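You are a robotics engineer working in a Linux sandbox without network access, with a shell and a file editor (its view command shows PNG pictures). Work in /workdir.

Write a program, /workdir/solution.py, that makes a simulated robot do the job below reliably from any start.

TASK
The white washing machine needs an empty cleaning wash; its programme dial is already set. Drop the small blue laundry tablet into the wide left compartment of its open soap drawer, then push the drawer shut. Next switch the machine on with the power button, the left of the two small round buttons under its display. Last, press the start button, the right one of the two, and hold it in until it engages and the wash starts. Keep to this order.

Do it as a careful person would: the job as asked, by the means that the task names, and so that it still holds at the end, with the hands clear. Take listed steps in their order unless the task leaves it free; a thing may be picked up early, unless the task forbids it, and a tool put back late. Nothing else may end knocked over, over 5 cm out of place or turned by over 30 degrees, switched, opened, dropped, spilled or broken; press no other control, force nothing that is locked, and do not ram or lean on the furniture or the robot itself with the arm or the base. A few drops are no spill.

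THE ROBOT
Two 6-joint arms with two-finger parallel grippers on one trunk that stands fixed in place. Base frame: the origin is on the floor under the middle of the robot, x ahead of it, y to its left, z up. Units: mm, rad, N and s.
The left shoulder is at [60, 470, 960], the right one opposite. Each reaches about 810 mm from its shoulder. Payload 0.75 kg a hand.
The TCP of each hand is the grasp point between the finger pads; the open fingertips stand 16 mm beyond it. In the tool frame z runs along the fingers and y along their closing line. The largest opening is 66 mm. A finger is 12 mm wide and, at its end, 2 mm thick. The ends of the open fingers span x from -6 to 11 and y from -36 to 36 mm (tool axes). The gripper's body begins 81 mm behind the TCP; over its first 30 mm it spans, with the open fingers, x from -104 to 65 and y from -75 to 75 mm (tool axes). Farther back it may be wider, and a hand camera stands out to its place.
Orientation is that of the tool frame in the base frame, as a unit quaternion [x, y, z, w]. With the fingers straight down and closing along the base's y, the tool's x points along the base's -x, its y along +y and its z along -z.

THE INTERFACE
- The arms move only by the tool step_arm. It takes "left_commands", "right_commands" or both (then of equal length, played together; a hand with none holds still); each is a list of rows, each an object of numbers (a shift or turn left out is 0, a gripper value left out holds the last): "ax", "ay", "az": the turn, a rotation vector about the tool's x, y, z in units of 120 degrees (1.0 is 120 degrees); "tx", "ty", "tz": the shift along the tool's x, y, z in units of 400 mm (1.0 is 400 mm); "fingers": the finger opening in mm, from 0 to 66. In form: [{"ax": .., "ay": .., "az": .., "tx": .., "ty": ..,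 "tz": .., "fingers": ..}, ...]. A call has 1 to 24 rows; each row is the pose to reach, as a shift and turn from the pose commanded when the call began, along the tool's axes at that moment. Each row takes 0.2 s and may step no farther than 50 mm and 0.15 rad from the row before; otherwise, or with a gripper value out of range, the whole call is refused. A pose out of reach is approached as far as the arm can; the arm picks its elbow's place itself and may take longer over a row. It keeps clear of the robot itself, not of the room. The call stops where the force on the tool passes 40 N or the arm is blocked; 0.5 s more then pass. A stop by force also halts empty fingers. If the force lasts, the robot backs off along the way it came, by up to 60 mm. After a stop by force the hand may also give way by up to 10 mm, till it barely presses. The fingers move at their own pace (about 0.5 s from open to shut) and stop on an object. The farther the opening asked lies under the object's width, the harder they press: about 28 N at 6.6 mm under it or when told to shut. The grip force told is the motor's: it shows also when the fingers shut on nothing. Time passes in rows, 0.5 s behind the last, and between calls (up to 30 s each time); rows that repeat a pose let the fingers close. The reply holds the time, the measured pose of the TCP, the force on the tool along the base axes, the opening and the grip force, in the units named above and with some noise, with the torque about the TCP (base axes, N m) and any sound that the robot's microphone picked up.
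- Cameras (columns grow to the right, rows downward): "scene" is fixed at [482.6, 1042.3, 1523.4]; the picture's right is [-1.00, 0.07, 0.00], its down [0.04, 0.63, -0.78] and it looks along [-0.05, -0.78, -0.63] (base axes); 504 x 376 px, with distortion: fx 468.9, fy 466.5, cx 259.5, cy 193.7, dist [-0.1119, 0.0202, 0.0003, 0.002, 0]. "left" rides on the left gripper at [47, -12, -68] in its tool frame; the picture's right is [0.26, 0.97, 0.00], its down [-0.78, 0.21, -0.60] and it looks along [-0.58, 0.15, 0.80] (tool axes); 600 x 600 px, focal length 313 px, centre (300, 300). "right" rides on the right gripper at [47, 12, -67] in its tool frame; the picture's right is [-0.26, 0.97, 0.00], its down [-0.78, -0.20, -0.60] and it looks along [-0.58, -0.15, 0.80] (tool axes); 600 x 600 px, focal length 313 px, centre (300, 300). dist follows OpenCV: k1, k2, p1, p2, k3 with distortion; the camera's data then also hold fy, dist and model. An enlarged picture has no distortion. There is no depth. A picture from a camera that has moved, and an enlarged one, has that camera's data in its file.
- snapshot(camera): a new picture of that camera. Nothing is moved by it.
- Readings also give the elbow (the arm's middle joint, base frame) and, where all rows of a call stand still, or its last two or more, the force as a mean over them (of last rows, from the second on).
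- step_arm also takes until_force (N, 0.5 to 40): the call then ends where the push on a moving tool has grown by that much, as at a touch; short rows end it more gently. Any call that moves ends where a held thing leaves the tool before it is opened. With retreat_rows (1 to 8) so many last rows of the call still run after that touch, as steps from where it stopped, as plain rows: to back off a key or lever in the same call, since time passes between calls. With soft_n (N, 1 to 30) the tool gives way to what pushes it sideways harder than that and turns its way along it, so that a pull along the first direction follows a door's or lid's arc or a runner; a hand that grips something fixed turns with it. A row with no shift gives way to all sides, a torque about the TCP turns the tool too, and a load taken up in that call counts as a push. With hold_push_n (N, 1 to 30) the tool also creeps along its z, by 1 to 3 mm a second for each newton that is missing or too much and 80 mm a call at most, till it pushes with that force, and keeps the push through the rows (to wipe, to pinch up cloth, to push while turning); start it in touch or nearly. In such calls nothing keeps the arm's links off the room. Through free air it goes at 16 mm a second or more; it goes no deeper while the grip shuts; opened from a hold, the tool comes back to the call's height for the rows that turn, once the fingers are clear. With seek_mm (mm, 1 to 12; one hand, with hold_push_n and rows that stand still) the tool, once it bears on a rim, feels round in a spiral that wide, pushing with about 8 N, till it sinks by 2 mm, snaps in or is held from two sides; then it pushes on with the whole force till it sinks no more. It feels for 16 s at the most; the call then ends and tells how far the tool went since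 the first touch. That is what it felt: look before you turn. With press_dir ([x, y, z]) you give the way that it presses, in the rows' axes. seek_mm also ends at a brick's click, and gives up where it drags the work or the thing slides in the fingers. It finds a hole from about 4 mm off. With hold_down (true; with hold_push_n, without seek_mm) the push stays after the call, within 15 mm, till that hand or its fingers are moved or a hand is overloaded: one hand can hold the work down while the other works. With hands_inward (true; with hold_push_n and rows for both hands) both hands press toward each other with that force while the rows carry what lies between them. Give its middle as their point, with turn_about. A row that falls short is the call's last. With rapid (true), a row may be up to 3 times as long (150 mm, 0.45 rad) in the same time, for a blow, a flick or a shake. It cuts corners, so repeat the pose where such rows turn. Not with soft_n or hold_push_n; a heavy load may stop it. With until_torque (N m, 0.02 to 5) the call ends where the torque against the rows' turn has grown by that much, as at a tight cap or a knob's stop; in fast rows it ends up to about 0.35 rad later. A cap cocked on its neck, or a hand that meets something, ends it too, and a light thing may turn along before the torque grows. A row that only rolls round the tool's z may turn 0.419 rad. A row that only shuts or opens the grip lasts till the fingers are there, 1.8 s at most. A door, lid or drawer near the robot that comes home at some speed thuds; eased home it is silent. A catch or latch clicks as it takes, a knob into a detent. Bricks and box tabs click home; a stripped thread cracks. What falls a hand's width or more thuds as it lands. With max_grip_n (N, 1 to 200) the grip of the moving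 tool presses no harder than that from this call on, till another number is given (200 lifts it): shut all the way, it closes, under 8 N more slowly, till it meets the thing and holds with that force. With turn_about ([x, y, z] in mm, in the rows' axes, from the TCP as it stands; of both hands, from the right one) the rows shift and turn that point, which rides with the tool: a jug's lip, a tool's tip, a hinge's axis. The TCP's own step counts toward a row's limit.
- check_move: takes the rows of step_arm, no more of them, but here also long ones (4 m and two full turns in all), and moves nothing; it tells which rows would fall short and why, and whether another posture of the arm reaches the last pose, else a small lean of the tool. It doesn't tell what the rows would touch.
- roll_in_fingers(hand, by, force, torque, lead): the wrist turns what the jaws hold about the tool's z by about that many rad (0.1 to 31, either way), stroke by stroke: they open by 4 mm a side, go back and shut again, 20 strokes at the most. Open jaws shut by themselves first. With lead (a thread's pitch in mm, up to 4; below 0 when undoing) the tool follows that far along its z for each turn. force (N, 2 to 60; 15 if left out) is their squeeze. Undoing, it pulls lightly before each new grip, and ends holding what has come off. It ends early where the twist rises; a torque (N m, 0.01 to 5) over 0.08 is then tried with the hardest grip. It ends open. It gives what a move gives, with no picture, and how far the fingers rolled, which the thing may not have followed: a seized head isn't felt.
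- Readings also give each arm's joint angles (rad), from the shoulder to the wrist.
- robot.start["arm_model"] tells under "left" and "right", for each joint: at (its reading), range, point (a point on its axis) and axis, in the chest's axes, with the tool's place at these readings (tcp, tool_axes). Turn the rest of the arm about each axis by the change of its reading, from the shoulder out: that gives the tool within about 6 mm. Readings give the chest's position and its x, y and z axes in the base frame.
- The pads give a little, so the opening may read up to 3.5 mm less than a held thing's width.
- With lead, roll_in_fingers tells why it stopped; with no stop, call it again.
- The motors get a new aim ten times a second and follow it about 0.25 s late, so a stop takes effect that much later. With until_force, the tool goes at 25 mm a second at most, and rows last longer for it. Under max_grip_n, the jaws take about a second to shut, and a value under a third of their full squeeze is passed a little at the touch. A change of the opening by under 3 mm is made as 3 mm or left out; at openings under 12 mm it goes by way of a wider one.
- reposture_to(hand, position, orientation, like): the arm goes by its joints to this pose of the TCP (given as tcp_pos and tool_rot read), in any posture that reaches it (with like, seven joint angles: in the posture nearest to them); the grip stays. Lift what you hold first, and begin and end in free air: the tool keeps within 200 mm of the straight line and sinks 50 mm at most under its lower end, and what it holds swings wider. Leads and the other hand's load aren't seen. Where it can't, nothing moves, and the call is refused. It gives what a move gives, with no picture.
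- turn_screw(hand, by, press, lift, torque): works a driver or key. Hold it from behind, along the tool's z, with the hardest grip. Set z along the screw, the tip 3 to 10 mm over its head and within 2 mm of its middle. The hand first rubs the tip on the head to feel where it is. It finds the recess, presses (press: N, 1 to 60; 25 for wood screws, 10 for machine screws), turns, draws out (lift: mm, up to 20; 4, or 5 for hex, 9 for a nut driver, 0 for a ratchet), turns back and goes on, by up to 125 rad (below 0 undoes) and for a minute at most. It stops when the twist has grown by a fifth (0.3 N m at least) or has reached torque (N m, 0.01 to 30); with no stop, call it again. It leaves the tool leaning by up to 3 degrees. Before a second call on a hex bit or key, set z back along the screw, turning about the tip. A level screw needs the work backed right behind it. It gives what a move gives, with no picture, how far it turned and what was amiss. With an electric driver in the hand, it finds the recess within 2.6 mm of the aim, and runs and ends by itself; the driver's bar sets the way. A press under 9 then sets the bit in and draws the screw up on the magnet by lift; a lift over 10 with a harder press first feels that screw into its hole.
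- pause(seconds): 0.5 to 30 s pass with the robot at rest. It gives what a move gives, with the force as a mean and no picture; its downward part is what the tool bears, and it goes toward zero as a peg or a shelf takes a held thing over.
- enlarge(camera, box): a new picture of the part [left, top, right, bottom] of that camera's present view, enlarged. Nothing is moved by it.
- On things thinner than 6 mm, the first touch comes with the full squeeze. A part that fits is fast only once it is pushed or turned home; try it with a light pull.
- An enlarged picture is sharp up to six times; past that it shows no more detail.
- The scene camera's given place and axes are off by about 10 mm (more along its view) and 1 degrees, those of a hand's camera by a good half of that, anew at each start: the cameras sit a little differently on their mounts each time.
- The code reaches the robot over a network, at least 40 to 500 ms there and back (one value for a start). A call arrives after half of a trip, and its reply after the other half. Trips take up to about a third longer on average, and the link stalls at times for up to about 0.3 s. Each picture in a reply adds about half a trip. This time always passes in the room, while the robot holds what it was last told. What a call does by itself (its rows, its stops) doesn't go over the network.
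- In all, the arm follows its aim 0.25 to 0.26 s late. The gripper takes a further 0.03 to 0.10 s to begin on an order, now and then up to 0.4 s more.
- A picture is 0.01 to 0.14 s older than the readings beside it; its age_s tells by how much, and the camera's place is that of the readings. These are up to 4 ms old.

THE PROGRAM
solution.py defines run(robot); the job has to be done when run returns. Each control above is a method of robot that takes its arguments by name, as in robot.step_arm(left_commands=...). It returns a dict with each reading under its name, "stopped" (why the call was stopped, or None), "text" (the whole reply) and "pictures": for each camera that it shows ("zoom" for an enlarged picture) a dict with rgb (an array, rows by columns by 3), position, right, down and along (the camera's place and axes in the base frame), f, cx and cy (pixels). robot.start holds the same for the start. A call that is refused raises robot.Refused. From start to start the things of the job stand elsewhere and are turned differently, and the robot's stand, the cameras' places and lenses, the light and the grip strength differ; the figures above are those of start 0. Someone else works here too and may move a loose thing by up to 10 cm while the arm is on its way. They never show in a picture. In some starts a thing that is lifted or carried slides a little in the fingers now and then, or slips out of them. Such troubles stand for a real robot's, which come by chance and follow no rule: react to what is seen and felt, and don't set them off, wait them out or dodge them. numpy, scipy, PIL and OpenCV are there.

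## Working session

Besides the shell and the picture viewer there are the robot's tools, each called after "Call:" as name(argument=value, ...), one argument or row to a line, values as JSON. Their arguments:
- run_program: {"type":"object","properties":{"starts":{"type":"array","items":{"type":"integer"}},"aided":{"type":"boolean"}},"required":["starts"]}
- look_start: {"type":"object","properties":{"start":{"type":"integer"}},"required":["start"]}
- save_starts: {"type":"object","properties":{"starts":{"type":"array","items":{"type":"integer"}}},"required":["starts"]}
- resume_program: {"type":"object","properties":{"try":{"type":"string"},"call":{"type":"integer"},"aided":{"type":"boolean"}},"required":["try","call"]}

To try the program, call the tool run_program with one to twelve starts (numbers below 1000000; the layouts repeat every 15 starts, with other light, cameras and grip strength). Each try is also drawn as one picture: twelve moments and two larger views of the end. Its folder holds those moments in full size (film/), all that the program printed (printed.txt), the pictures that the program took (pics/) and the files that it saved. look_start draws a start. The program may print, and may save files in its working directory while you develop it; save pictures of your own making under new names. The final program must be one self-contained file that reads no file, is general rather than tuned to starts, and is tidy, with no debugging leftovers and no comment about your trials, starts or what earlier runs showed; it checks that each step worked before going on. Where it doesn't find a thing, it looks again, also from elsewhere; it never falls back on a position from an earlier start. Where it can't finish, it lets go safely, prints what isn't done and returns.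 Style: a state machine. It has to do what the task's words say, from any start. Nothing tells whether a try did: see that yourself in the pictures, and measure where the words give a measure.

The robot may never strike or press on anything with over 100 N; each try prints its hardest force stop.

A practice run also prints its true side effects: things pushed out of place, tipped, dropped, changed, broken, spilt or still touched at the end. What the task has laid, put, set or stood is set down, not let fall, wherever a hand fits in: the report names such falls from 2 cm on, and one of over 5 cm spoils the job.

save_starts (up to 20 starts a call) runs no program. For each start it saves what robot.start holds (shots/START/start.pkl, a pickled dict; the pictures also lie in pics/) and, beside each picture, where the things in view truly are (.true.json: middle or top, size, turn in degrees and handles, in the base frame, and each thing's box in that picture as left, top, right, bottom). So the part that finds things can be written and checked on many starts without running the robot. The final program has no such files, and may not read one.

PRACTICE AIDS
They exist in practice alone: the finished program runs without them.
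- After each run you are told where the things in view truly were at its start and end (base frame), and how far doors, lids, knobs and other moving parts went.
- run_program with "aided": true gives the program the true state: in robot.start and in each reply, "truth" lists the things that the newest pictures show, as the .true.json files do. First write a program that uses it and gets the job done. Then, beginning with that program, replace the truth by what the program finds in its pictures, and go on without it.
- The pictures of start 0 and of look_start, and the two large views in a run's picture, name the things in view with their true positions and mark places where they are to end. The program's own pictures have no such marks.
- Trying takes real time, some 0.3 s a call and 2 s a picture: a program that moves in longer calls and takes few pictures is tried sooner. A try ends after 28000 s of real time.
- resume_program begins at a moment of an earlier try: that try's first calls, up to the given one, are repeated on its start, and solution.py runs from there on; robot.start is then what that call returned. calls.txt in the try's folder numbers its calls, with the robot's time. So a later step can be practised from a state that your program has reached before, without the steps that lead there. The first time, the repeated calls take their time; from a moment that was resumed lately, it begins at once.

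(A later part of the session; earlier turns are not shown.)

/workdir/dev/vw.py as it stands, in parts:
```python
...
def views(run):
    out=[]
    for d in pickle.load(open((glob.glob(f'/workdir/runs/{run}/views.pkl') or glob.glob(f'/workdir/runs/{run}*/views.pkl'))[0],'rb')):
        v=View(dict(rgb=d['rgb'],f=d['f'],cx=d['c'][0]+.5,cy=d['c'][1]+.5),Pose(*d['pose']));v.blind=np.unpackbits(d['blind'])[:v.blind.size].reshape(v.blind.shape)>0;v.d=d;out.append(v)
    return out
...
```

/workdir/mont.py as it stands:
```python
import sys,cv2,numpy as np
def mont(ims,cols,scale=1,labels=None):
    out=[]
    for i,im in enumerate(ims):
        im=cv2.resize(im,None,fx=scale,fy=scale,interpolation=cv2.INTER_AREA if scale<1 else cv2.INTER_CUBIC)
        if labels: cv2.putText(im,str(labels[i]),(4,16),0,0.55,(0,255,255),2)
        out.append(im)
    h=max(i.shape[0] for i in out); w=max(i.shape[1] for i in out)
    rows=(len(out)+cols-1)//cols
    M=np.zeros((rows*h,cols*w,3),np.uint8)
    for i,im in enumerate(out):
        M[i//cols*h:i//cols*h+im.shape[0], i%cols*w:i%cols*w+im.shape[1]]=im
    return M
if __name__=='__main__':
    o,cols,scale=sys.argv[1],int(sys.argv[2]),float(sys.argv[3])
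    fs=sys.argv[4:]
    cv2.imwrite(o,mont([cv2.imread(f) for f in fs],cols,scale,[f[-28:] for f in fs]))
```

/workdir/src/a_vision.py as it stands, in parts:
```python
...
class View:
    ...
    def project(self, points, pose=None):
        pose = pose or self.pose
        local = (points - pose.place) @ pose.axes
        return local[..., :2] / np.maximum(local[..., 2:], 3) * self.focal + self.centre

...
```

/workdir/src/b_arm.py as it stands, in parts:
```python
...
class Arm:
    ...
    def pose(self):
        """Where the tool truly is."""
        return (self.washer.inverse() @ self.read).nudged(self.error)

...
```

Call:
run_program(
  starts=[27,18,1234,50007,123456,777777,424242,90001],
)

```text
start 27: the program ran to its end; ended at 150 s after 99 calls; force stops 0; side effects: none; picture: runs/012_start27/film.png
truly, at the start (base frame, mm): laundry tablet middle [688.0, 145.0, 865.0], turned -84.0 degrees; washer soap drawer inside top [560.0, 249.0, 741.0], turned -90.0 degrees; washer soap drawer middle [537.0, 206.0, 770.0], slid to 180.0 (shut 0.0, open 200.0); washer power button middle [634.0, -130.0, 760.0], slid to -0.0 (shut 0.0, open 2.0); washer start button middle [634.0, -235.0, 760.0], slid to -0.0 (shut 0.0, open 2.0); washer program dial middle [626.0, 25.0, 776.0], turned to 45.0 degrees (shut 0.0, open 315.0)
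truly, at the end (base frame, mm): washer soap drawer middle [717.0, 206.0, 770.0], slid to 0.0 (shut 0.0, open 200.0); utility room door lever middle [545.0, -535.0, 950.0], turned to -0.0 degrees (shut 0.0, open 40.0); washer program dial middle [626.0, 25.0, 776.0], turned to 45.0 degrees (shut 0.0, open 315.0); painter rag middle [857.0, -81.0, 851.0], its own corners [[697.0, 24.0, 851.0], [748.0, -231.0, 852.0], [1007.0, -183.0, 851.0], [956.0, 72.0, 852.0]], 100% lying open; dryer start button middle [614.0, 385.0, 760.0], slid to -0.0 (shut 0.0, open 2.0)
truly, parts that move: washer soap drawer slides from 0 (shut) to 200 (open) mm: 180 at the start, 0 to 180 on the way, 0 at the end; washer power button slides from 0 (shut) to 2 (open) mm: -0 at the start, -0 to 2 on the way, -0 at the end; washer start button slides from 0 (shut) to 2 (open) mm: -0 at the start, -0 to 2 on the way, -0 at the end; washer program dial turns from 0 (shut) to 315 (open) degrees: 45 at the start, 45 to 45 on the way, 45 at the end; utility room door lever turns from 0 (shut) to 40 (open) degrees: -0 at the start, -0 to -0 on the way, -0 at the end; dryer start button slides from 0 (shut) to 2 (open) mm: -0 at the start, -0 to -0 on the way, -0 at the end; washer door turns from 0 (shut) to 130 (open) degrees: 0 at the start, 0 to 0 on the way, 0 at the end; dryer power button slides from 0 (shut) to 2 (open) mm: -0 at the start, -0 to -0 on the way, -0 at the end
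The tablet is in the drawer, the drawer is shut and the wash is running.

start 18: the program ran to its end; ended at 168 s after 97 calls; force stops 0; side effects: none; picture: runs/012_start18/film.png
truly, at the start (base frame, mm): laundry tablet middle [623.0, 9.0, 865.0], turned 155.0 degrees; washer soap drawer inside top [510.0, 199.0, 741.0], turned -90.0 degrees; washer soap drawer middle [487.0, 155.0, 770.0], slid to 180.0 (shut 0.0, open 200.0); washer power button middle [584.0, -180.0, 760.0], slid to -0.0 (shut 0.0, open 2.0); washer start button middle [584.0, -285.0, 760.0], slid to -0.0 (shut 0.0, open 2.0); washer program dial middle [576.0, -25.0, 776.0], turned to 45.0 degrees (shut 0.0, open 315.0); utility room door lever middle [495.0, -585.0, 950.0], turned to -0.0 degrees (shut 0.0, open 40.0)
truly, at the end (base frame, mm): washer soap drawer middle [667.0, 155.0, 770.0], slid to 0.0 (shut 0.0, open 200.0); utility room door lever middle [495.0, -585.0, 950.0], turned to -0.0 degrees (shut 0.0, open 40.0); washer program dial middle [576.0, -25.0, 776.0], turned to 45.0 degrees (shut 0.0, open 315.0); painter rag middle [807.0, -131.0, 851.0], its own corners [[647.0, -26.0, 851.0], [698.0, -281.0, 852.0], [957.0, -233.0, 851.0], [906.0, 22.0, 852.0]], 100% lying open; dryer start button middle [564.0, 335.0, 760.0], slid to -0.0 (shut 0.0, open 2.0)
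truly, parts that move: washer soap drawer slides from 0 (shut) to 200 (open) mm: 180 at the start, 0 to 180 on the way, 0 at the end; washer power button slides from 0 (shut) to 2 (open) mm: -0 at the start, -0 to 2 on the way, -0 at the end; washer start button slides from 0 (shut) to 2 (open) mm: -0 at the start, -0 to 2 on the way, -0 at the end; washer program dial turns from 0 (shut) to 315 (open) degrees: 45 at the start, 45 to 45 on the way, 45 at the end; utility room door lever turns from 0 (shut) to 40 (open) degrees: -0 at the start, -0 to -0 on the way, -0 at the end; dryer start button slides from 0 (shut) to 2 (open) mm: -0 at the start, -0 to -0 on the way, -0 at the end; dryer program dial turns from 0 (shut) to 315 (open) degrees: 0 at the start, 0 to 0 on the way, 0 at the end; washer door turns from 0 (shut) to 130 (open) degrees: 0 at the start, 0 to 0 on the way, 0 at the end
The tablet is in the drawer, the drawer is shut and the wash is running.

start 1234: the program ran to its end; ended at 142 s after 93 calls; force stops 1, the hardest at 40 N; side effects: none; picture: runs/012_start1234/film.png
truly, at the start (base frame, mm): laundry tablet middle [661.0, 68.0, 865.0], turned -25.0 degrees; washer soap drawer inside top [560.0, 249.0, 741.0], turned -90.0 degrees; washer soap drawer middle [537.0, 206.0, 770.0], slid to 180.0 (shut 0.0, open 200.0); washer power button middle [634.0, -130.0, 760.0], slid to -0.0 (shut 0.0, open 2.0); washer start button middle [634.0, -235.0, 760.0], slid to -0.0 (shut 0.0, open 2.0); washer program dial middle [626.0, 25.0, 776.0], turned to 45.0 degrees (shut 0.0, open 315.0)
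truly, at the end (base frame, mm): washer soap drawer middle [717.0, 206.0, 770.0], slid to -0.0 (shut 0.0, open 200.0); utility room door lever middle [545.0, -535.0, 950.0], turned to -0.0 degrees (shut 0.0, open 40.0); washer program dial middle [626.0, 25.0, 776.0], turned to 45.0 degrees (shut 0.0, open 315.0); painter rag middle [857.0, -81.0, 851.0], its own corners [[697.0, 24.0, 851.0], [748.0, -231.0, 852.0], [1007.0, -183.0, 851.0], [956.0, 72.0, 852.0]], 100% lying open; dryer start button middle [614.0, 385.0, 760.0], slid to -0.0 (shut 0.0, open 2.0)
truly, parts that move: washer soap drawer slides from 0 (shut) to 200 (open) mm: 180 at the start, -0 to 180 on the way, -0 at the end; washer power button slides from 0 (shut) to 2 (open) mm: -0 at the start, -0 to 2 on the way, -0 at the end; washer start button slides from 0 (shut) to 2 (open) mm: -0 at the start, -0 to 2 on the way, -0 at the end; washer program dial turns from 0 (shut) to 315 (open) degrees: 45 at the start, 45 to 45 on the way, 45 at the end; utility room door lever turns from 0 (shut) to 40 (open) degrees: -0 at the start, -0 to -0 on the way, -0 at the end; dryer start button slides from 0 (shut) to 2 (open) mm: -0 at the start, -0 to -0 on the way, -0 at the end; dryer program dial turns from 0 (shut) to 315 (open) degrees: 0 at the start, 0 to 0 on the way, 0 at the end; washer door turns from 0 (shut) to 130 (open) degrees: 0 at the start, 0 to 0 on the way, 0 at the end
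The tablet is in the drawer, the drawer is shut and the wash is running.

start 50007: the program ran to its end; ended at 133 s after 91 calls; force stops 2, the hardest at 40 N; side effects: none; picture: runs/012_start50007/film.png
truly, at the start (base frame, mm): laundry tablet middle [688.0, 145.0, 865.0], turned -84.0 degrees; washer soap drawer middle [537.0, 206.0, 770.0], slid to 180.0 (shut 0.0, open 200.0); washer power button middle [634.0, -130.0, 760.0], slid to -0.0 (shut 0.0, open 2.0); washer start button middle [634.0, -235.0, 760.0], slid to -0.0 (shut 0.0, open 2.0); dryer program dial middle [606.0, 645.0, 776.0], turned to 0.0 degrees (shut 0.0, open 315.0); washer program dial middle [626.0, 25.0, 776.0], turned to 45.0 degrees (shut 0.0, open 315.0)
truly, at the end (base frame, mm): washer soap drawer middle [717.0, 206.0, 770.0], slid to -0.0 (shut 0.0, open 200.0); washer power button middle [634.0, -130.0, 760.0], slid to -0.0 (shut 0.0, open 2.0); washer start button middle [634.0, -235.0, 760.0], slid to -0.0 (shut 0.0, open 2.0); utility room door lever middle [545.0, -535.0, 950.0], turned to -0.0 degrees (shut 0.0, open 40.0); washer program dial middle [626.0, 25.0, 776.0], turned to 45.0 degrees (shut 0.0, open 315.0); painter rag middle [857.0, -81.0, 851.0], its own corners [[697.0, 24.0, 851.0], [748.0, -231.0, 852.0], [1007.0, -183.0, 851.0], [956.0, 72.0, 852.0]], 100% lying open; dryer power button middle [614.0, 490.0, 760.0], slid to -0.0 (shut 0.0, open 2.0); dryer start button middle [614.0, 385.0, 760.0], slid to -0.0 (shut 0.0, open 2.0)
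truly, parts that move: washer soap drawer slides from 0 (shut) to 200 (open) mm: 180 at the start, -0 to 180 on the way, -0 at the end; washer power button slides from 0 (shut) to 2 (open) mm: -0 at the start, -0 to 2 on the way, -0 at the end; washer start button slides from 0 (shut) to 2 (open) mm: -0 at the start, -0 to 2 on the way, -0 at the end; dryer program dial turns from 0 (shut) to 315 (open) degrees: 0 at the start, 0 to 0 on the way, 0 at the end; washer program dial turns from 0 (shut) to 315 (open) degrees: 45 at the start, 45 to 45 on the way, 45 at the end; utility room door lever turns from 0 (shut) to 40 (open) degrees: -0 at the start, -0 to -0 on the way, -0 at the end; dryer start button slides from 0 (shut) to 2 (open) mm: -0 at the start, -0 to -0 on the way, -0 at the end; dryer power button slides from 0 (shut) to 2 (open) mm: -0 at the start, -0 to -0 on the way, -0 at the end
The tablet is in the drawer, the drawer is shut and the wash is running.

start 123456: the program ran to its end; ended at 158 s after 93 calls; force stops 1, the hardest at 40 N; side effects: none; picture: runs/012_start123456/film.png
truly, at the start (base frame, mm): laundry tablet middle [633.0, 131.0, 865.0], turned -38.0 degrees; washer soap drawer inside top [510.0, 199.0, 741.0], turned -90.0 degrees; washer soap drawer middle [487.0, 156.0, 770.0], slid to 180.0 (shut 0.0, open 200.0); washer power button middle [584.0, -180.0, 760.0], slid to -0.0 (shut 0.0, open 2.0); washer start button middle [584.0, -285.0, 760.0], slid to -0.0 (shut 0.0, open 2.0); dryer program dial middle [556.0, 595.0, 776.0], turned to 0.0 degrees (shut 0.0, open 315.0); washer program dial middle [576.0, -25.0, 776.0], turned to 45.0 degrees (shut 0.0, open 315.0); dryer water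 tank middle [638.0, 778.0, 768.0], slid to 0.0 (shut 0.0, open 200.0); shop towel middle [737.0, 728.0, 853.0], its own corners [[614.0, 854.0, 853.0], [610.0, 615.0, 854.0], [851.0, 608.0, 853.0], [856.0, 847.0, 853.0]], 100% lying open
truly, at the end (base frame, mm): washer soap drawer middle [667.0, 156.0, 770.0], slid to 0.0 (shut 0.0, open 200.0); utility room door lever middle [495.0, -585.0, 950.0], turned to -0.0 degrees (shut 0.0, open 40.0); washer program dial middle [576.0, -25.0, 776.0], turned to 45.0 degrees (shut 0.0, open 315.0); dryer program dial middle [556.0, 595.0, 776.0], turned to 0.0 degrees (shut 0.0, open 315.0); painter rag middle [807.0, -131.0, 851.0], its own corners [[647.0, -26.0, 851.0], [698.0, -281.0, 852.0], [957.0, -233.0, 851.0], [906.0, 22.0, 852.0]], 100% lying open; dryer start button middle [564.0, 335.0, 760.0], slid to -0.0 (shut 0.0, open 2.0)
truly, parts that move: washer soap drawer slides from 0 (shut) to 200 (open) mm: 180 at the start, 0 to 180 on the way, 0 at the end; washer power button slides from 0 (shut) to 2 (open) mm: -0 at the start, -0 to 2 on the way, -0 at the end; washer start button slides from 0 (shut) to 2 (open) mm: -0 at the start, -0 to 2 on the way, -0 at the end; dryer program dial turns from 0 (shut) to 315 (open) degrees: 0 at the start, 0 to 0 on the way, 0 at the end; washer program dial turns from 0 (shut) to 315 (open) degrees: 45 at the start, 45 to 45 on the way, 45 at the end; dryer water tank slides from 0 (shut) to 200 (open) mm: 0 at the start, 0 to 0 on the way, 0 at the end; utility room door lever turns from 0 (shut) to 40 (open) degrees: -0 at the start, -0 to -0 on the way, -0 at the end; washer door turns from 0 (shut) to 130 (open) degrees: 0 at the start, 0 to 0 on the way,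 0 at the end
The tablet is in the drawer, the drawer is shut and the wash is running.

start 777777: the program ran to its end; ended at 162 s after 95 calls; force stops 1, the hardest at 40 N; side effects: none; picture: runs/012_start777777/film.png
truly, at the start (base frame, mm): laundry tablet middle [688.0, 145.0, 865.0], turned -84.0 degrees; washer soap drawer middle [537.0, 206.0, 770.0], slid to 180.0 (shut 0.0, open 200.0); washer power button middle [634.0, -130.0, 760.0], slid to -0.0 (shut 0.0, open 2.0); washer start button middle [634.0, -235.0, 760.0], slid to -0.0 (shut 0.0, open 2.0); washer program dial middle [626.0, 25.0, 776.0], turned to 45.0 degrees (shut 0.0, open 315.0); dryer program dial middle [606.0, 645.0, 776.0], turned to 0.0 degrees (shut 0.0, open 315.0)
truly, at the end (base frame, mm): washer soap drawer middle [717.0, 206.0, 770.0], slid to 0.0 (shut 0.0, open 200.0); washer start button middle [634.0, -235.0, 760.0], slid to -0.0 (shut 0.0, open 2.0); utility room door lever middle [545.0, -535.0, 950.0], turned to -0.0 degrees (shut 0.0, open 40.0); washer program dial middle [626.0, 25.0, 776.0], turned to 45.0 degrees (shut 0.0, open 315.0); painter rag middle [857.0, -81.0, 851.0], its own corners [[697.0, 24.0, 851.0], [748.0, -231.0, 852.0], [1007.0, -183.0, 851.0], [956.0, 72.0, 852.0]], 100% lying open
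truly, parts that move: washer soap drawer slides from 0 (shut) to 200 (open) mm: 180 at the start, 0 to 180 on the way, 0 at the end; washer power button slides from 0 (shut) to 2 (open) mm: -0 at the start, -0 to 2 on the way, -0 at the end; washer start button slides from 0 (shut) to 2 (open) mm: -0 at the start, -0 to 2 on the way, -0 at the end; washer program dial turns from 0 (shut) to 315 (open) degrees: 45 at the start, 45 to 45 on the way, 45 at the end; dryer program dial turns from 0 (shut) to 315 (open) degrees: 0 at the start, 0 to 0 on the way, 0 at the end; utility room door lever turns from 0 (shut) to 40 (open) degrees: -0 at the start, -0 to -0 on the way, -0 at the end; dryer start button slides from 0 (shut) to 2 (open) mm: -0 at the start, -0 to -0 on the way, -0 at the end; washer door turns from 0 (shut) to 130 (open) degrees: 0 at the start, 0 to 0 on the way, 0 at the end
The tablet is in the drawer, the drawer is shut and the wash is running.

start 424242: the program ran to its end; ended at 134 s after 96 calls; force stops 0; side effects: none; picture: runs/012_start424242/film.png
truly, at the start (base frame, mm): laundry tablet middle [688.0, 145.0, 865.0], turned -84.0 degrees; washer soap drawer inside top [560.0, 249.0, 741.0], turned -90.0 degrees; washer soap drawer middle [537.0, 206.0, 770.0], slid to 180.0 (shut 0.0, open 200.0); washer power button middle [634.0, -130.0, 760.0], slid to -0.0 (shut 0.0, open 2.0); washer start button middle [634.0, -235.0, 760.0], slid to -0.0 (shut 0.0, open 2.0); washer program dial middle [626.0, 25.0, 776.0], turned to 45.0 degrees (shut 0.0, open 315.0)
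truly, at the end (base frame, mm): washer soap drawer middle [717.0, 206.0, 770.0], slid to 0.0 (shut 0.0, open 200.0); utility room door lever middle [545.0, -535.0, 950.0], turned to -0.0 degrees (shut 0.0, open 40.0); washer program dial middle [626.0, 25.0, 776.0], turned to 45.0 degrees (shut 0.0, open 315.0); painter rag middle [857.0, -81.0, 851.0], its own corners [[697.0, 24.0, 851.0], [748.0, -231.0, 852.0], [1007.0, -183.0, 851.0], [956.0, 72.0, 852.0]], 100% lying open; dryer start button middle [614.0, 385.0, 760.0], slid to -0.0 (shut 0.0, open 2.0)
truly, parts that move: washer soap drawer slides from 0 (shut) to 200 (open) mm: 180 at the start, 0 to 180 on the way, 0 at the end; washer power button slides from 0 (shut) to 2 (open) mm: -0 at the start, -0 to 2 on the way, -0 at the end; washer start button slides from 0 (shut) to 2 (open) mm: -0 at the start, -0 to 2 on the way, -0 at the end; washer program dial turns from 0 (shut) to 315 (open) degrees: 45 at the start, 45 to 45 on the way, 45 at the end; utility room door lever turns from 0 (shut) to 40 (open) degrees: -0 at the start, -0 to -0 on the way, -0 at the end; dryer start button slides from 0 (shut) to 2 (open) mm: -0 at the start, -0 to -0 on the way, -0 at the end; dryer program dial turns from 0 (shut) to 315 (open) degrees: 0 at the start, 0 to 0 on the way, 0 at the end; washer door turns from 0 (shut) to 130 (open) degrees: 0 at the start, 0 to 0 on the way, 0 at the end
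The tablet is in the drawer, the drawer is shut and the wash is running.

start 90001: the program ran to its end; ended at 116 s after 81 calls; force stops 10, the hardest at 70 N; side effects: none; picture: runs/012_start90001/film.png
truly, at the start (base frame, mm): laundry tablet middle [671.0, 189.0, 865.0], turned 102.0 degrees; washer soap drawer middle [537.0, 206.0, 770.0], slid to 180.0 (shut 0.0, open 200.0); washer power button middle [634.0, -130.0, 760.0], slid to -0.0 (shut 0.0, open 2.0); washer start button middle [634.0, -235.0, 760.0], slid to -0.0 (shut 0.0, open 2.0); dryer program dial middle [606.0, 645.0, 776.0], turned to 0.0 degrees (shut 0.0, open 315.0); utility room door lever middle [545.0, -535.0, 950.0], turned to -0.0 degrees (shut 0.0, open 40.0)
truly, at the end (base frame, mm): washer soap drawer middle [717.0, 206.0, 770.0], slid to -0.0 (shut 0.0, open 200.0); dryer start button middle [614.0, 385.0, 760.0], slid to -0.0 (shut 0.0, open 2.0); washer program dial middle [626.0, 25.0, 776.0], turned to 45.0 degrees (shut 0.0, open 315.0); utility room door lever middle [545.0, -535.0, 950.0], turned to -0.0 degrees (shut 0.0, open 40.0); dryer power button middle [614.0, 490.0, 760.0], slid to -0.0 (shut 0.0, open 2.0); rubber mixing bowl middle [853.0, 200.0, 893.0], turned -90.0 degrees; shop towel middle [787.0, 498.0, 853.0], its own corners [[656.0, 615.0, 853.0], [668.0, 376.0, 854.0], [910.0, 387.0, 853.0], [897.0, 625.0, 856.0]], 100% lying open
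truly, parts that move: washer soap drawer slides from 0 (shut) to 200 (open) mm: 180 at the start, -0 to 180 on the way, -0 at the end; washer power button slides from 0 (shut) to 2 (open) mm: -0 at the start, -0 to -0 on the way, -0 at the end; washer start button slides from 0 (shut) to 2 (open) mm: -0 at the start, -0 to -0 on the way, -0 at the end; dryer program dial turns from 0 (shut) to 315 (open) degrees: 0 at the start, 0 to 0 on the way, 0 at the end; utility room door lever turns from 0 (shut) to 40 (open) degrees: -0 at the start, -0 to -0 on the way, -0 at the end; washer program dial turns from 0 (shut) to 315 (open) degrees: 45 at the start, 45 to 45 on the way, 45 at the end; dryer start button slides from 0 (shut) to 2 (open) mm: -0 at the start, -0 to -0 on the way, -0 at the end; dryer power button slides from 0 (shut) to 2 (open) mm: -0 at the start, -0 to -0 on the way, -0 at the end
Stopped: could not shut the drawer. Not done: the drawer is not shut; the machine is not switched on; the wash is not started.
```

```bash
cd /workdir; python3 dev/sm.py 012 | sed 's/ the force on the tool passed its limit /F/g';  awk '/STATE check/{f=1} f' runs/012_start90001/trace.txt | cut -c1-175 | sed 's/stopped in row/ST/; s/(left hand): the force on the tool//'
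```

```text
012_start18 33,36 LOOK_ None LINE_ PICK 22,20,861 OOR 17,13,863 20,11,863 CARRY DROP CHECK -94,225 SHUT_ <click> s1.4 PRESS <click> PRESS <click> d0.176
012_start27 50,119 LOOK_ 50,121 LINE_ PICK 51,119,862 51,118,862 51,119,862 CARRY DROP CHECK -84,220 SHUT_ <click> s1.8 PRESS <click> PRESS <click> d0.182
012_start1234 24,43 LOOK_ None LINE_ PICK 29,53,871 32,58,871 30,56,871 CARRY DROP CHECK -96,221 SHUT_ STOP(F) <click> s1.6 PRESS <click> PRESS <click> d0.069
012_start50007 48,119 LOOK_ 50,121 LINE_ PICK 52,119,860 53,118,859 52,119,859 CARRY DROP CHECK -91,220 SHUT_ STOP(F) <click> s1.9 PRESS <click> PRESS <click> STOP(F) d0.079
012_start90001 34,161 LOOK_ -14,165 LINE_ NOFIT OOR NOFIT OOR OOR OOR OOR OOR PICK -7,168,866 -6,170,865 -7,172,865 CARRY OOR STOP(F) DROP STOP(F) CHECK NOFIT OOR OOR f0.63 -87,248 SHUT_ STOP(F) <click> STOP(F) s42.5 SHUT_ STOP(F) STOP(F) STOP(F) s42.0 SHUT_ STOP(F) STOP(F) STOP(F) s33.3 SHUT_ LET_G
012_start123456 47,155 LOOK_ 44,157 LINE_ PICK 47,161,862 47,160,860 46,159,860 CARRY DROP CHECK -80,247 SHUT_ STOP(F) <click> s1.7 s0.2 PRESS <click> PRESS <click> d0.174
012_start424242 48,120 LOOK_ 50,121 LINE_ PICK 52,118,860 51,117,861 50,118,861 CARRY DROP CHECK -95,215 SHUT_ <click> s1.7 PRESS <click> PRESS <click> d0.067
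012_start777777 51,119 LOOK_ 46,121 LINE_ PICK 50,117,858 52,113,858 51,112,859 CARRY DROP CHECK -92,221 SHUT_ STOP(F) <click> s1.8 PRESS <click> PRESS <click> d0.177
STATE check_drop
  #41 step l t=59.7 n=3 d=13.8 [-83.3 225.7 943.1] F [-32.2  13.5  -8.1] op 66.0 0.0  
  #42 step l t=60.7 n=2 d=25.1 [-84.2 226.4 922.4] F [ 7.8 -2.   5.6] op 66.0 0.1  
  fit None [0. 0. 0. 0. 0. 0.]
  #44 step l t=62.8 n=2 d=42.5 [-85.  212.8 921.8] F [-18.    7.2  -1.8] op 66.0 0.0  left hand out of reach, approached as far as the arm can: row 1 (row 1: the arm is stretc
  #45 step l t=63.6 n=2 d=29.1 [-86.  210.9 923. ] F [-13.3   5.7  -1.2] op 66.0 0.1  left hand out of reach, approached as far as the arm can: row 1 (row 1: the arm is stretc
  fit (198, 0.63, 222.7) [-2.2 -1.3 -0.1  0.2 -0.2  0.1]
  tablet [-86.7 248.  756. ]
STATE face_drawer
  #47 step l t=68.5 n=14 d=205.5 [-291.1  184.3  912.5] F [ 11.8 -11.7  -4.1] op 66.0 0.0  
  #48 step l t=69.5 n=2 d=9.4 [-292.3  186.   921.7] F [ 11.4 -10.7  -5.2] op 66.0 0.0  
  fit (364, 0.76, 218.8) [ 8.8  0.6  5.6 -0.4 -1.  -2. ]
  #50 step l t=72.4 n=5 d=106.9 [-280.9  183.7  835.7] F [ 0.3 -1.7  5.2] op 66.0 0.0  
  #51 step l t=73.4 n=2 d=14.5 [-285.7  185.8  820.8] F [-2.2  1.3  5.2] op 66.0 0.0  
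  fit (310, 0.76, 218.9) [-0.4 -2.   1.6 -0.4  0.9 -0.6]
STATE shut_drawer
  #53 step l t=75.7 n=3 d=0.0 [-286.5  183.   820.3] F [-1.4  4.5  4.7] op 0.0 24.1  
  #54 step l t=77.0 n=3 d=36.9 [-254.2  188.7  809.3] F [-9.2  8.5  6.8] op 0.0 24.4  
  #55 step l t=78.0 n=2 d=5.0 [-249.8  186.6  811. ] F [-10.3   8.    5.1] op 0.0 24.8  
  #56 step l t=80.4 n=9 d=60.0 [-191.4  185.5  811.6] F [-13.9   8.5   5.5] op 0.0 24.2  
  #57 step l t=82.4 n=7 d=41.7 [-149.2  184.7  811.6] F [-15.7  11.2   5.1] op 0.0 24.9  
  #58 step l t=84.2 n=6 d=39.5 [-110.6  184.4  811.6] F [-17.1  10.1   5.9] op 0.0 24.4  
  #59 step l t=86.2 n=7 d=40.9 [-70.6 184.2 811.8] F [-18.6   9.8   4.8] op 0.0 24.4  
  #60 step l t=88.0 n=7 d=41.0 [-48.7 182.4 810.1] F [-17.6   6.9  11.3] op 0.0 0.0 ST 6  passed its limit at 70 N (the readings 
  #61 step l t=88.7 n=24 d=68.6 [-49.6 182.6 806.5] F [-1.2  1.  -2.1] op 0.0 0.0 ST 1  changed by as much as was asked; the c 
  #62 step l t=90.0 n=17 d=75.5 [-48.7 180.1 807.3] F [ 9.1 -7.4  3.4] op 0.0 0.0 ST 4  passed its limit at 40 N (the readings 
  #63 step l t=91.8 n=6 d=97.2 [-139.5  190.9  831.9] F [ 15.5 -11.1  -6.8] op 66.0 0.1  
  fit (347, 0.85, 42.5) [-4.3 -0.5 -1.1  0.8 -0.1  0.5]
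STATE shut_drawer
  #65 step l t=94.1 n=3 d=0.0 [-144.4  190.5  831.1] F [12.5 -7.5 -7.8] op 0.0 25.6  
  #66 step l t=95.7 n=5 d=72.9 [-74.1 181.5 831. ] F [-17.3  10.    3.5] op 0.0 25.9  
  #67 step l t=96.8 n=2 d=19.9 [-74.6 186.1 810.8] F [-14.5   7.5   4.7] op 0.0 25.7  
  #68 step l t=98.4 n=7 d=44.8 [-53.4 182.8 810.4] F [-1.5 -1.7  6. ] op 0.0 0.1 ST 6  passed its limit at 46 N (the readings 
  #69 step l t=99.7 n=17 d=78.8 [-53.4 180.3 808.8] F [ 9.4 -7.4  3.9] op 0.0 0.0 ST 4  passed its limit at 40 N (the readings 
  #70 step l t=100.9 n=13 d=79.2 [-53.3 178.  806.9] F [12.2 -8.6  0.8] op 0.0 0.0 ST 3  passed its limit at 40 N (the readings 
  #71 step l t=102.8 n=6 d=97.3 [-143.3  190.7  833. ] F [17.  -9.7 -7.7] op 65.6 0.0  
  fit (352, 0.85, 42.0) [ 0.2 -0.4 -0.5  0.  -0.1  0. ]
STATE shut_drawer
  #73 step l t=105.2 n=3 d=0.0 [-143.2  189.7  833.4] F [13.8 -7.8 -7.5] op 0.0 23.6  
  #74 step l t=106.8 n=5 d=72.9 [-75.5 181.4 829.1] F [-17.3  10.6   2.8] op 0.0 23.5  
  #75 step l t=107.8 n=2 d=18.1 [-73.4 185.9 811.9] F [-17.8  10.1   3.5] op 0.0 22.8  
  #76 step l t=109.5 n=7 d=43.6 [-53.2 183.  809.8] F [11.1 -7.8 -1.1] op 0.0 0.0 ST 6  passed its limit at 54 N (the readings 
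  #77 step l t=110.7 n=13 d=78.7 [-52.9 181.1 808.2] F [13.2 -8.8  1. ] op 0.0 0.0 ST 4  passed its limit at 40 N (the readings 
  #78 step l t=111.8 n=10 d=78.8 [-52.8 178.5 806. ] F [13.3 -9.3 -1.5] op 0.0 0.1 ST 3  passed its limit at 40 N (the readings 
  #79 step l t=113.6 n=6 d=97.8 [-143.2  190.8  832. ] F [ 15.8 -10.6  -6.5] op 66.0 0.0  
  fit (346, 0.85, 33.3) [ 8.9  0.2  0.1 -0.1 -0.  -0. ]
STATE shut_drawer
STATE let_go
  #81 step l t=116.1 n=6 d=120.0 [-203.   187.6  934.1] F [13.6 -9.4 -5.3] op 66.0 0.1  
```

View /workdir/runs/012_start90001/film.png

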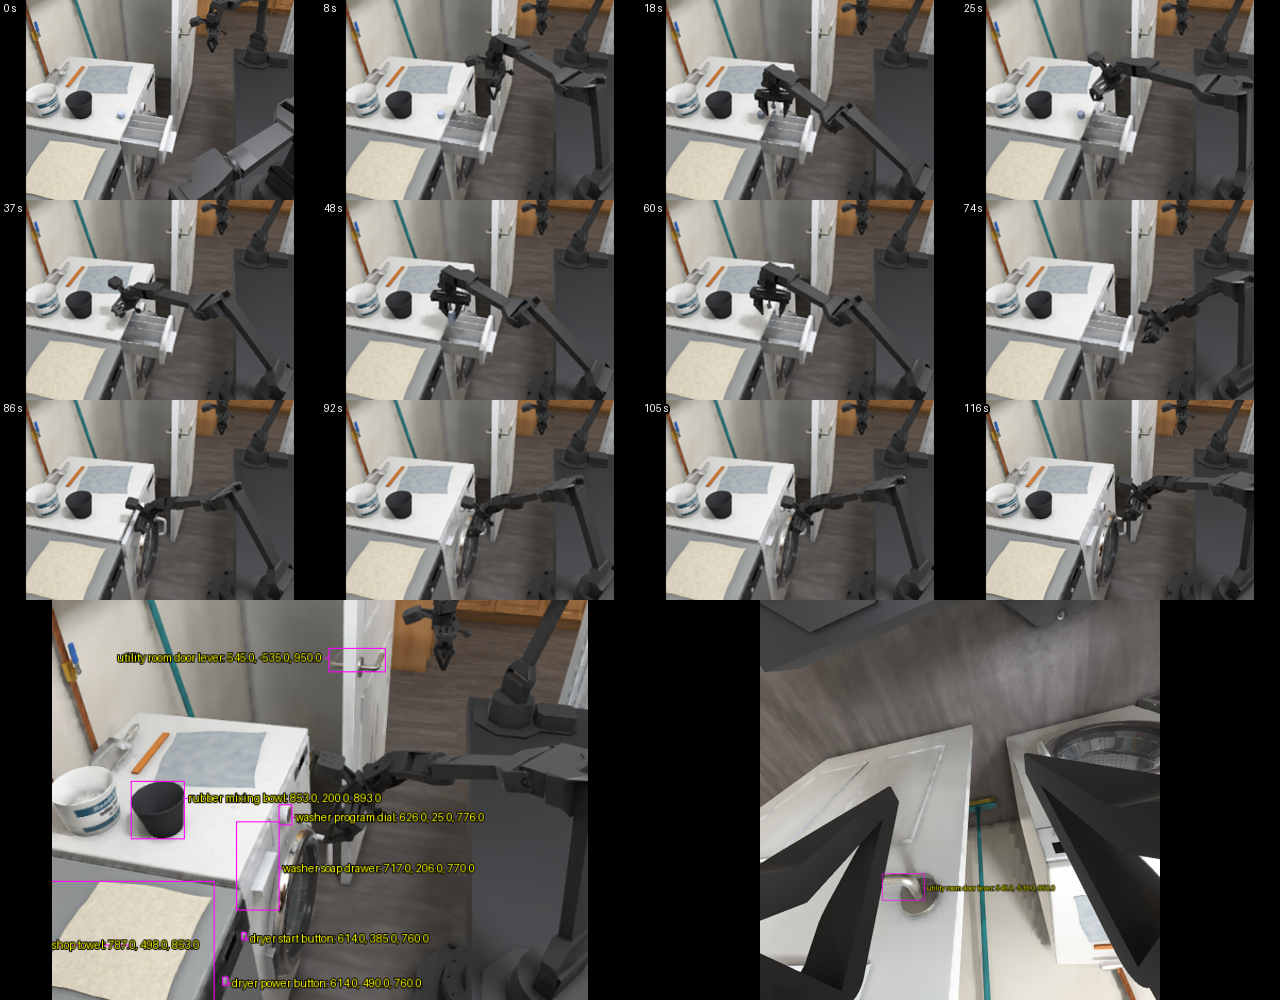

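```bash
cd /workdir; head -32 runs/012_start90001/trace.txt | cut -c1-130; python3 dev/vw.py 012_start90001 1 5 7 9
```

```text
STATE find_washer
  #1 step r t=2.8 n=6 d=193.5 [ 281.4 -347.1 1059.6] F [10.4  7.7  3.8] op 66.0 0.0  
  fit (188, 0.88, 179.9) [-12.9 -41.3 -12.3   0.9  -0.9   0.3]
  fit None [0. 0. 0. 0. 0. 0.]
  fit (188, 0.88, 180.0) [ 35.7 -25.1 -12.2   1.   -0.9  -3.6]
  fit (188, 0.88, 179.9) [-12.9 -41.3 -12.3   0.9  -0.9   0.3]
  tablet [ 34. 161. 865.]
STATE look_over
  #3 step l t=8.1 n=14 d=542.1 [-190.7  192.7 1033.6] F [-17.6  13.6  -9.7] op 66.0 0.1  
  fit (363, 0.78, 226.1) [-58.5 -20.6  -4.2   2.8  -1.5  -1.8]
  tablet [-14. 165. 865.]
STATE line_up
  #5 step l t=13.3 n=13 d=204.7 [-84.  222.1 918.5] F [-9.4  3.2  1.3] op 66.0 0.0  
  fit None [0. 0. 0. 0. 0. 0.]
  #7 step l t=15.4 n=2 d=39.4 [-84.  222.3 918.8] F [-6.3  2.7  1.3] op 66.0 0.0  left hand out of reach, approached as far as the
  fit None [0. 0. 0. 0. 0. 0.]
  #9 step l t=17.6 n=3 d=83.1 [-88.7 210.7 919. ] F [-4.4  2.3  1.3] op 66.0 0.0  left hand out of reach, approached as far as the
  #10 step l t=18.4 n=3 d=70.9 [-92.2 203.  919. ] F [-3.   2.5 -0.2] op 66.0 0.0  left hand out of reach, approached as far as th
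  #11 step l t=19.2 n=3 d=63.1 [-93.9 199.1 919.2] F [-2.4  1.2 -1.1] op 66.0 0.1  left hand out of reach, approached as far as th
  #12 step l t=20.0 n=3 d=59.2 [-98.3 190.6 919.4] F [-1.8  1.5 -3.1] op 66.0 0.0  left hand out of reach, approached as far as th
  #13 step l t=20.8 n=3 d=50.9 [-99.7 189.1 919.9] F [-1.   1.7 -4.1] op 66.0 0.1  left hand out of reach, approached as far as th
  fit (208, 0.73, 221.6) [ 0.8 -3.  -0.6 -0.   0.9  0.3]
STATE pick
  #15 step l t=24.9 n=11 d=119.2 [-120.   212.5 1029.8] F [21.9 -8.4  3.8] op 66.0 0.2  
  tablet [ -7. 168. 865.]
  ranged [ -7.3 167.8 866.2]
  #17 step l t=27.2 n=4 d=88.0 [-71.1 192.2 981. ] F [-19.3   7.8  -3.3] op 66.0 0.0  
  #18 step l t=28.4 n=2 d=18.6 [-64.3 193.8 963.5] F [-20.9   8.7  -3.4] op 66.0 0.0  
  tablet [ -7.  170.  866.2]
  ranged [ -6.1 170.  864.7]
  #20 step l t=30.6 n=4 d=65.8 [-30.3 181.  907.8] F [-22.2   8.9   0.2] op 66.0 0.2  
  tablet [ -5.  171.  864.7]
```

View /workdir/tmp/m.png

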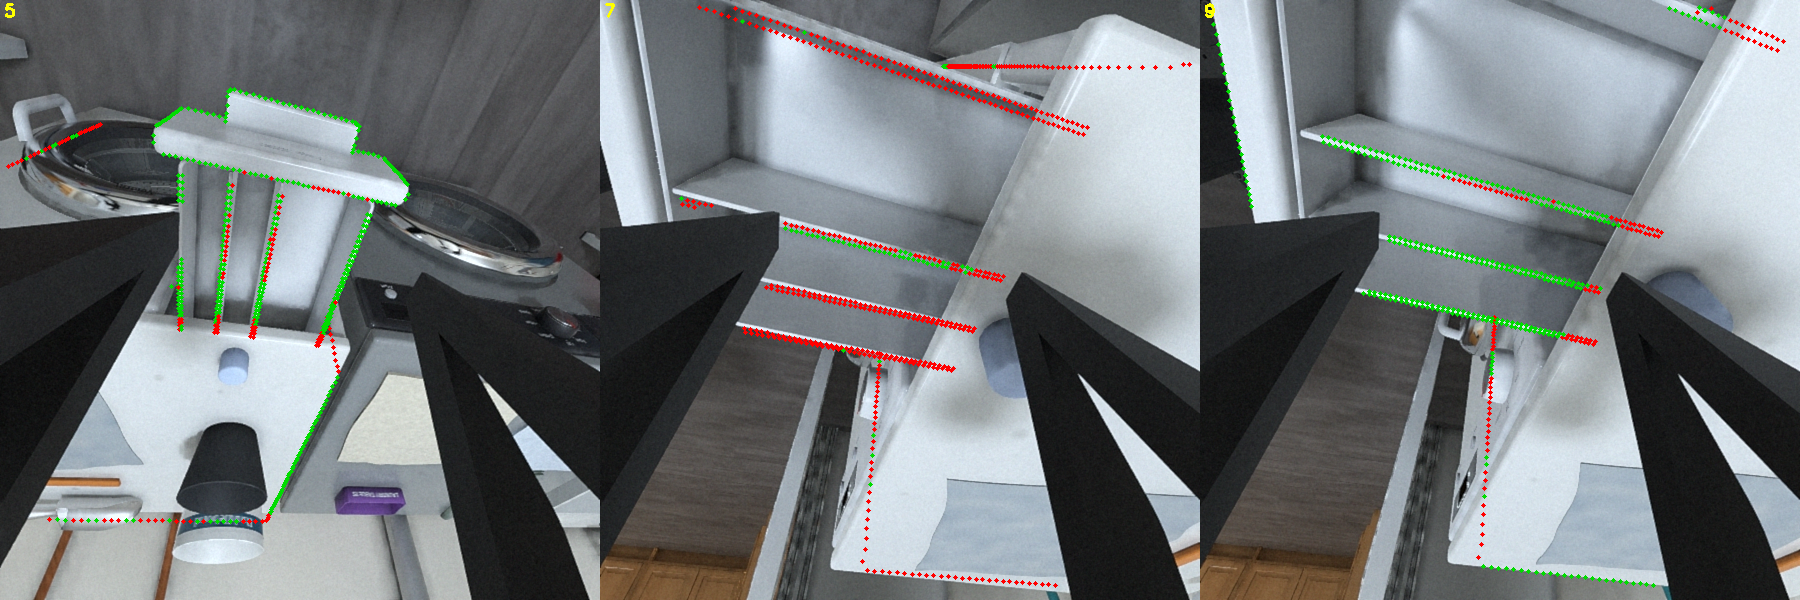

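```bash
cd /workdir; cat > dev/t5.py <<'E'
import sys;sys.path.insert(0,'/workdir/dev')
from vw import *
ims=[];lab=[]
for run in ['012_start18','012_start27','012_start1234','012_start123456']:
    V=[v for v in views(run) if v.d.get('ok') and v.rgb.shape[0]==600 and v.d['slide']>100]
    for v in V[:2]+V[3:5]:
        k=4;g=np.array(list(product([1.5],np.arange(300,70,-1/2),np.arange(860,800,-1/k)))).reshape(460,60*k,3).transpose(1,0,2)
        u=v.project(g).astype(np.float32);im=cv2.remap(v.rgb[...,::-1].copy(),u[...,0],u[...,1],cv2.INTER_LINEAR)
        for z in (850,840,830,820,810):cv2.line(im,(0,(860-z)*k),(25,(860-z)*k),(0,0,255),1)
        ims.append(im);lab.append(f"{v.pose.place.round()} s{v.d['slide']:.1f}")
cv2.imwrite('/workdir/tmp/m.png',mont(ims,4,.9,lab))
E
python3 dev/t5.py
```

```text
(no output)
```

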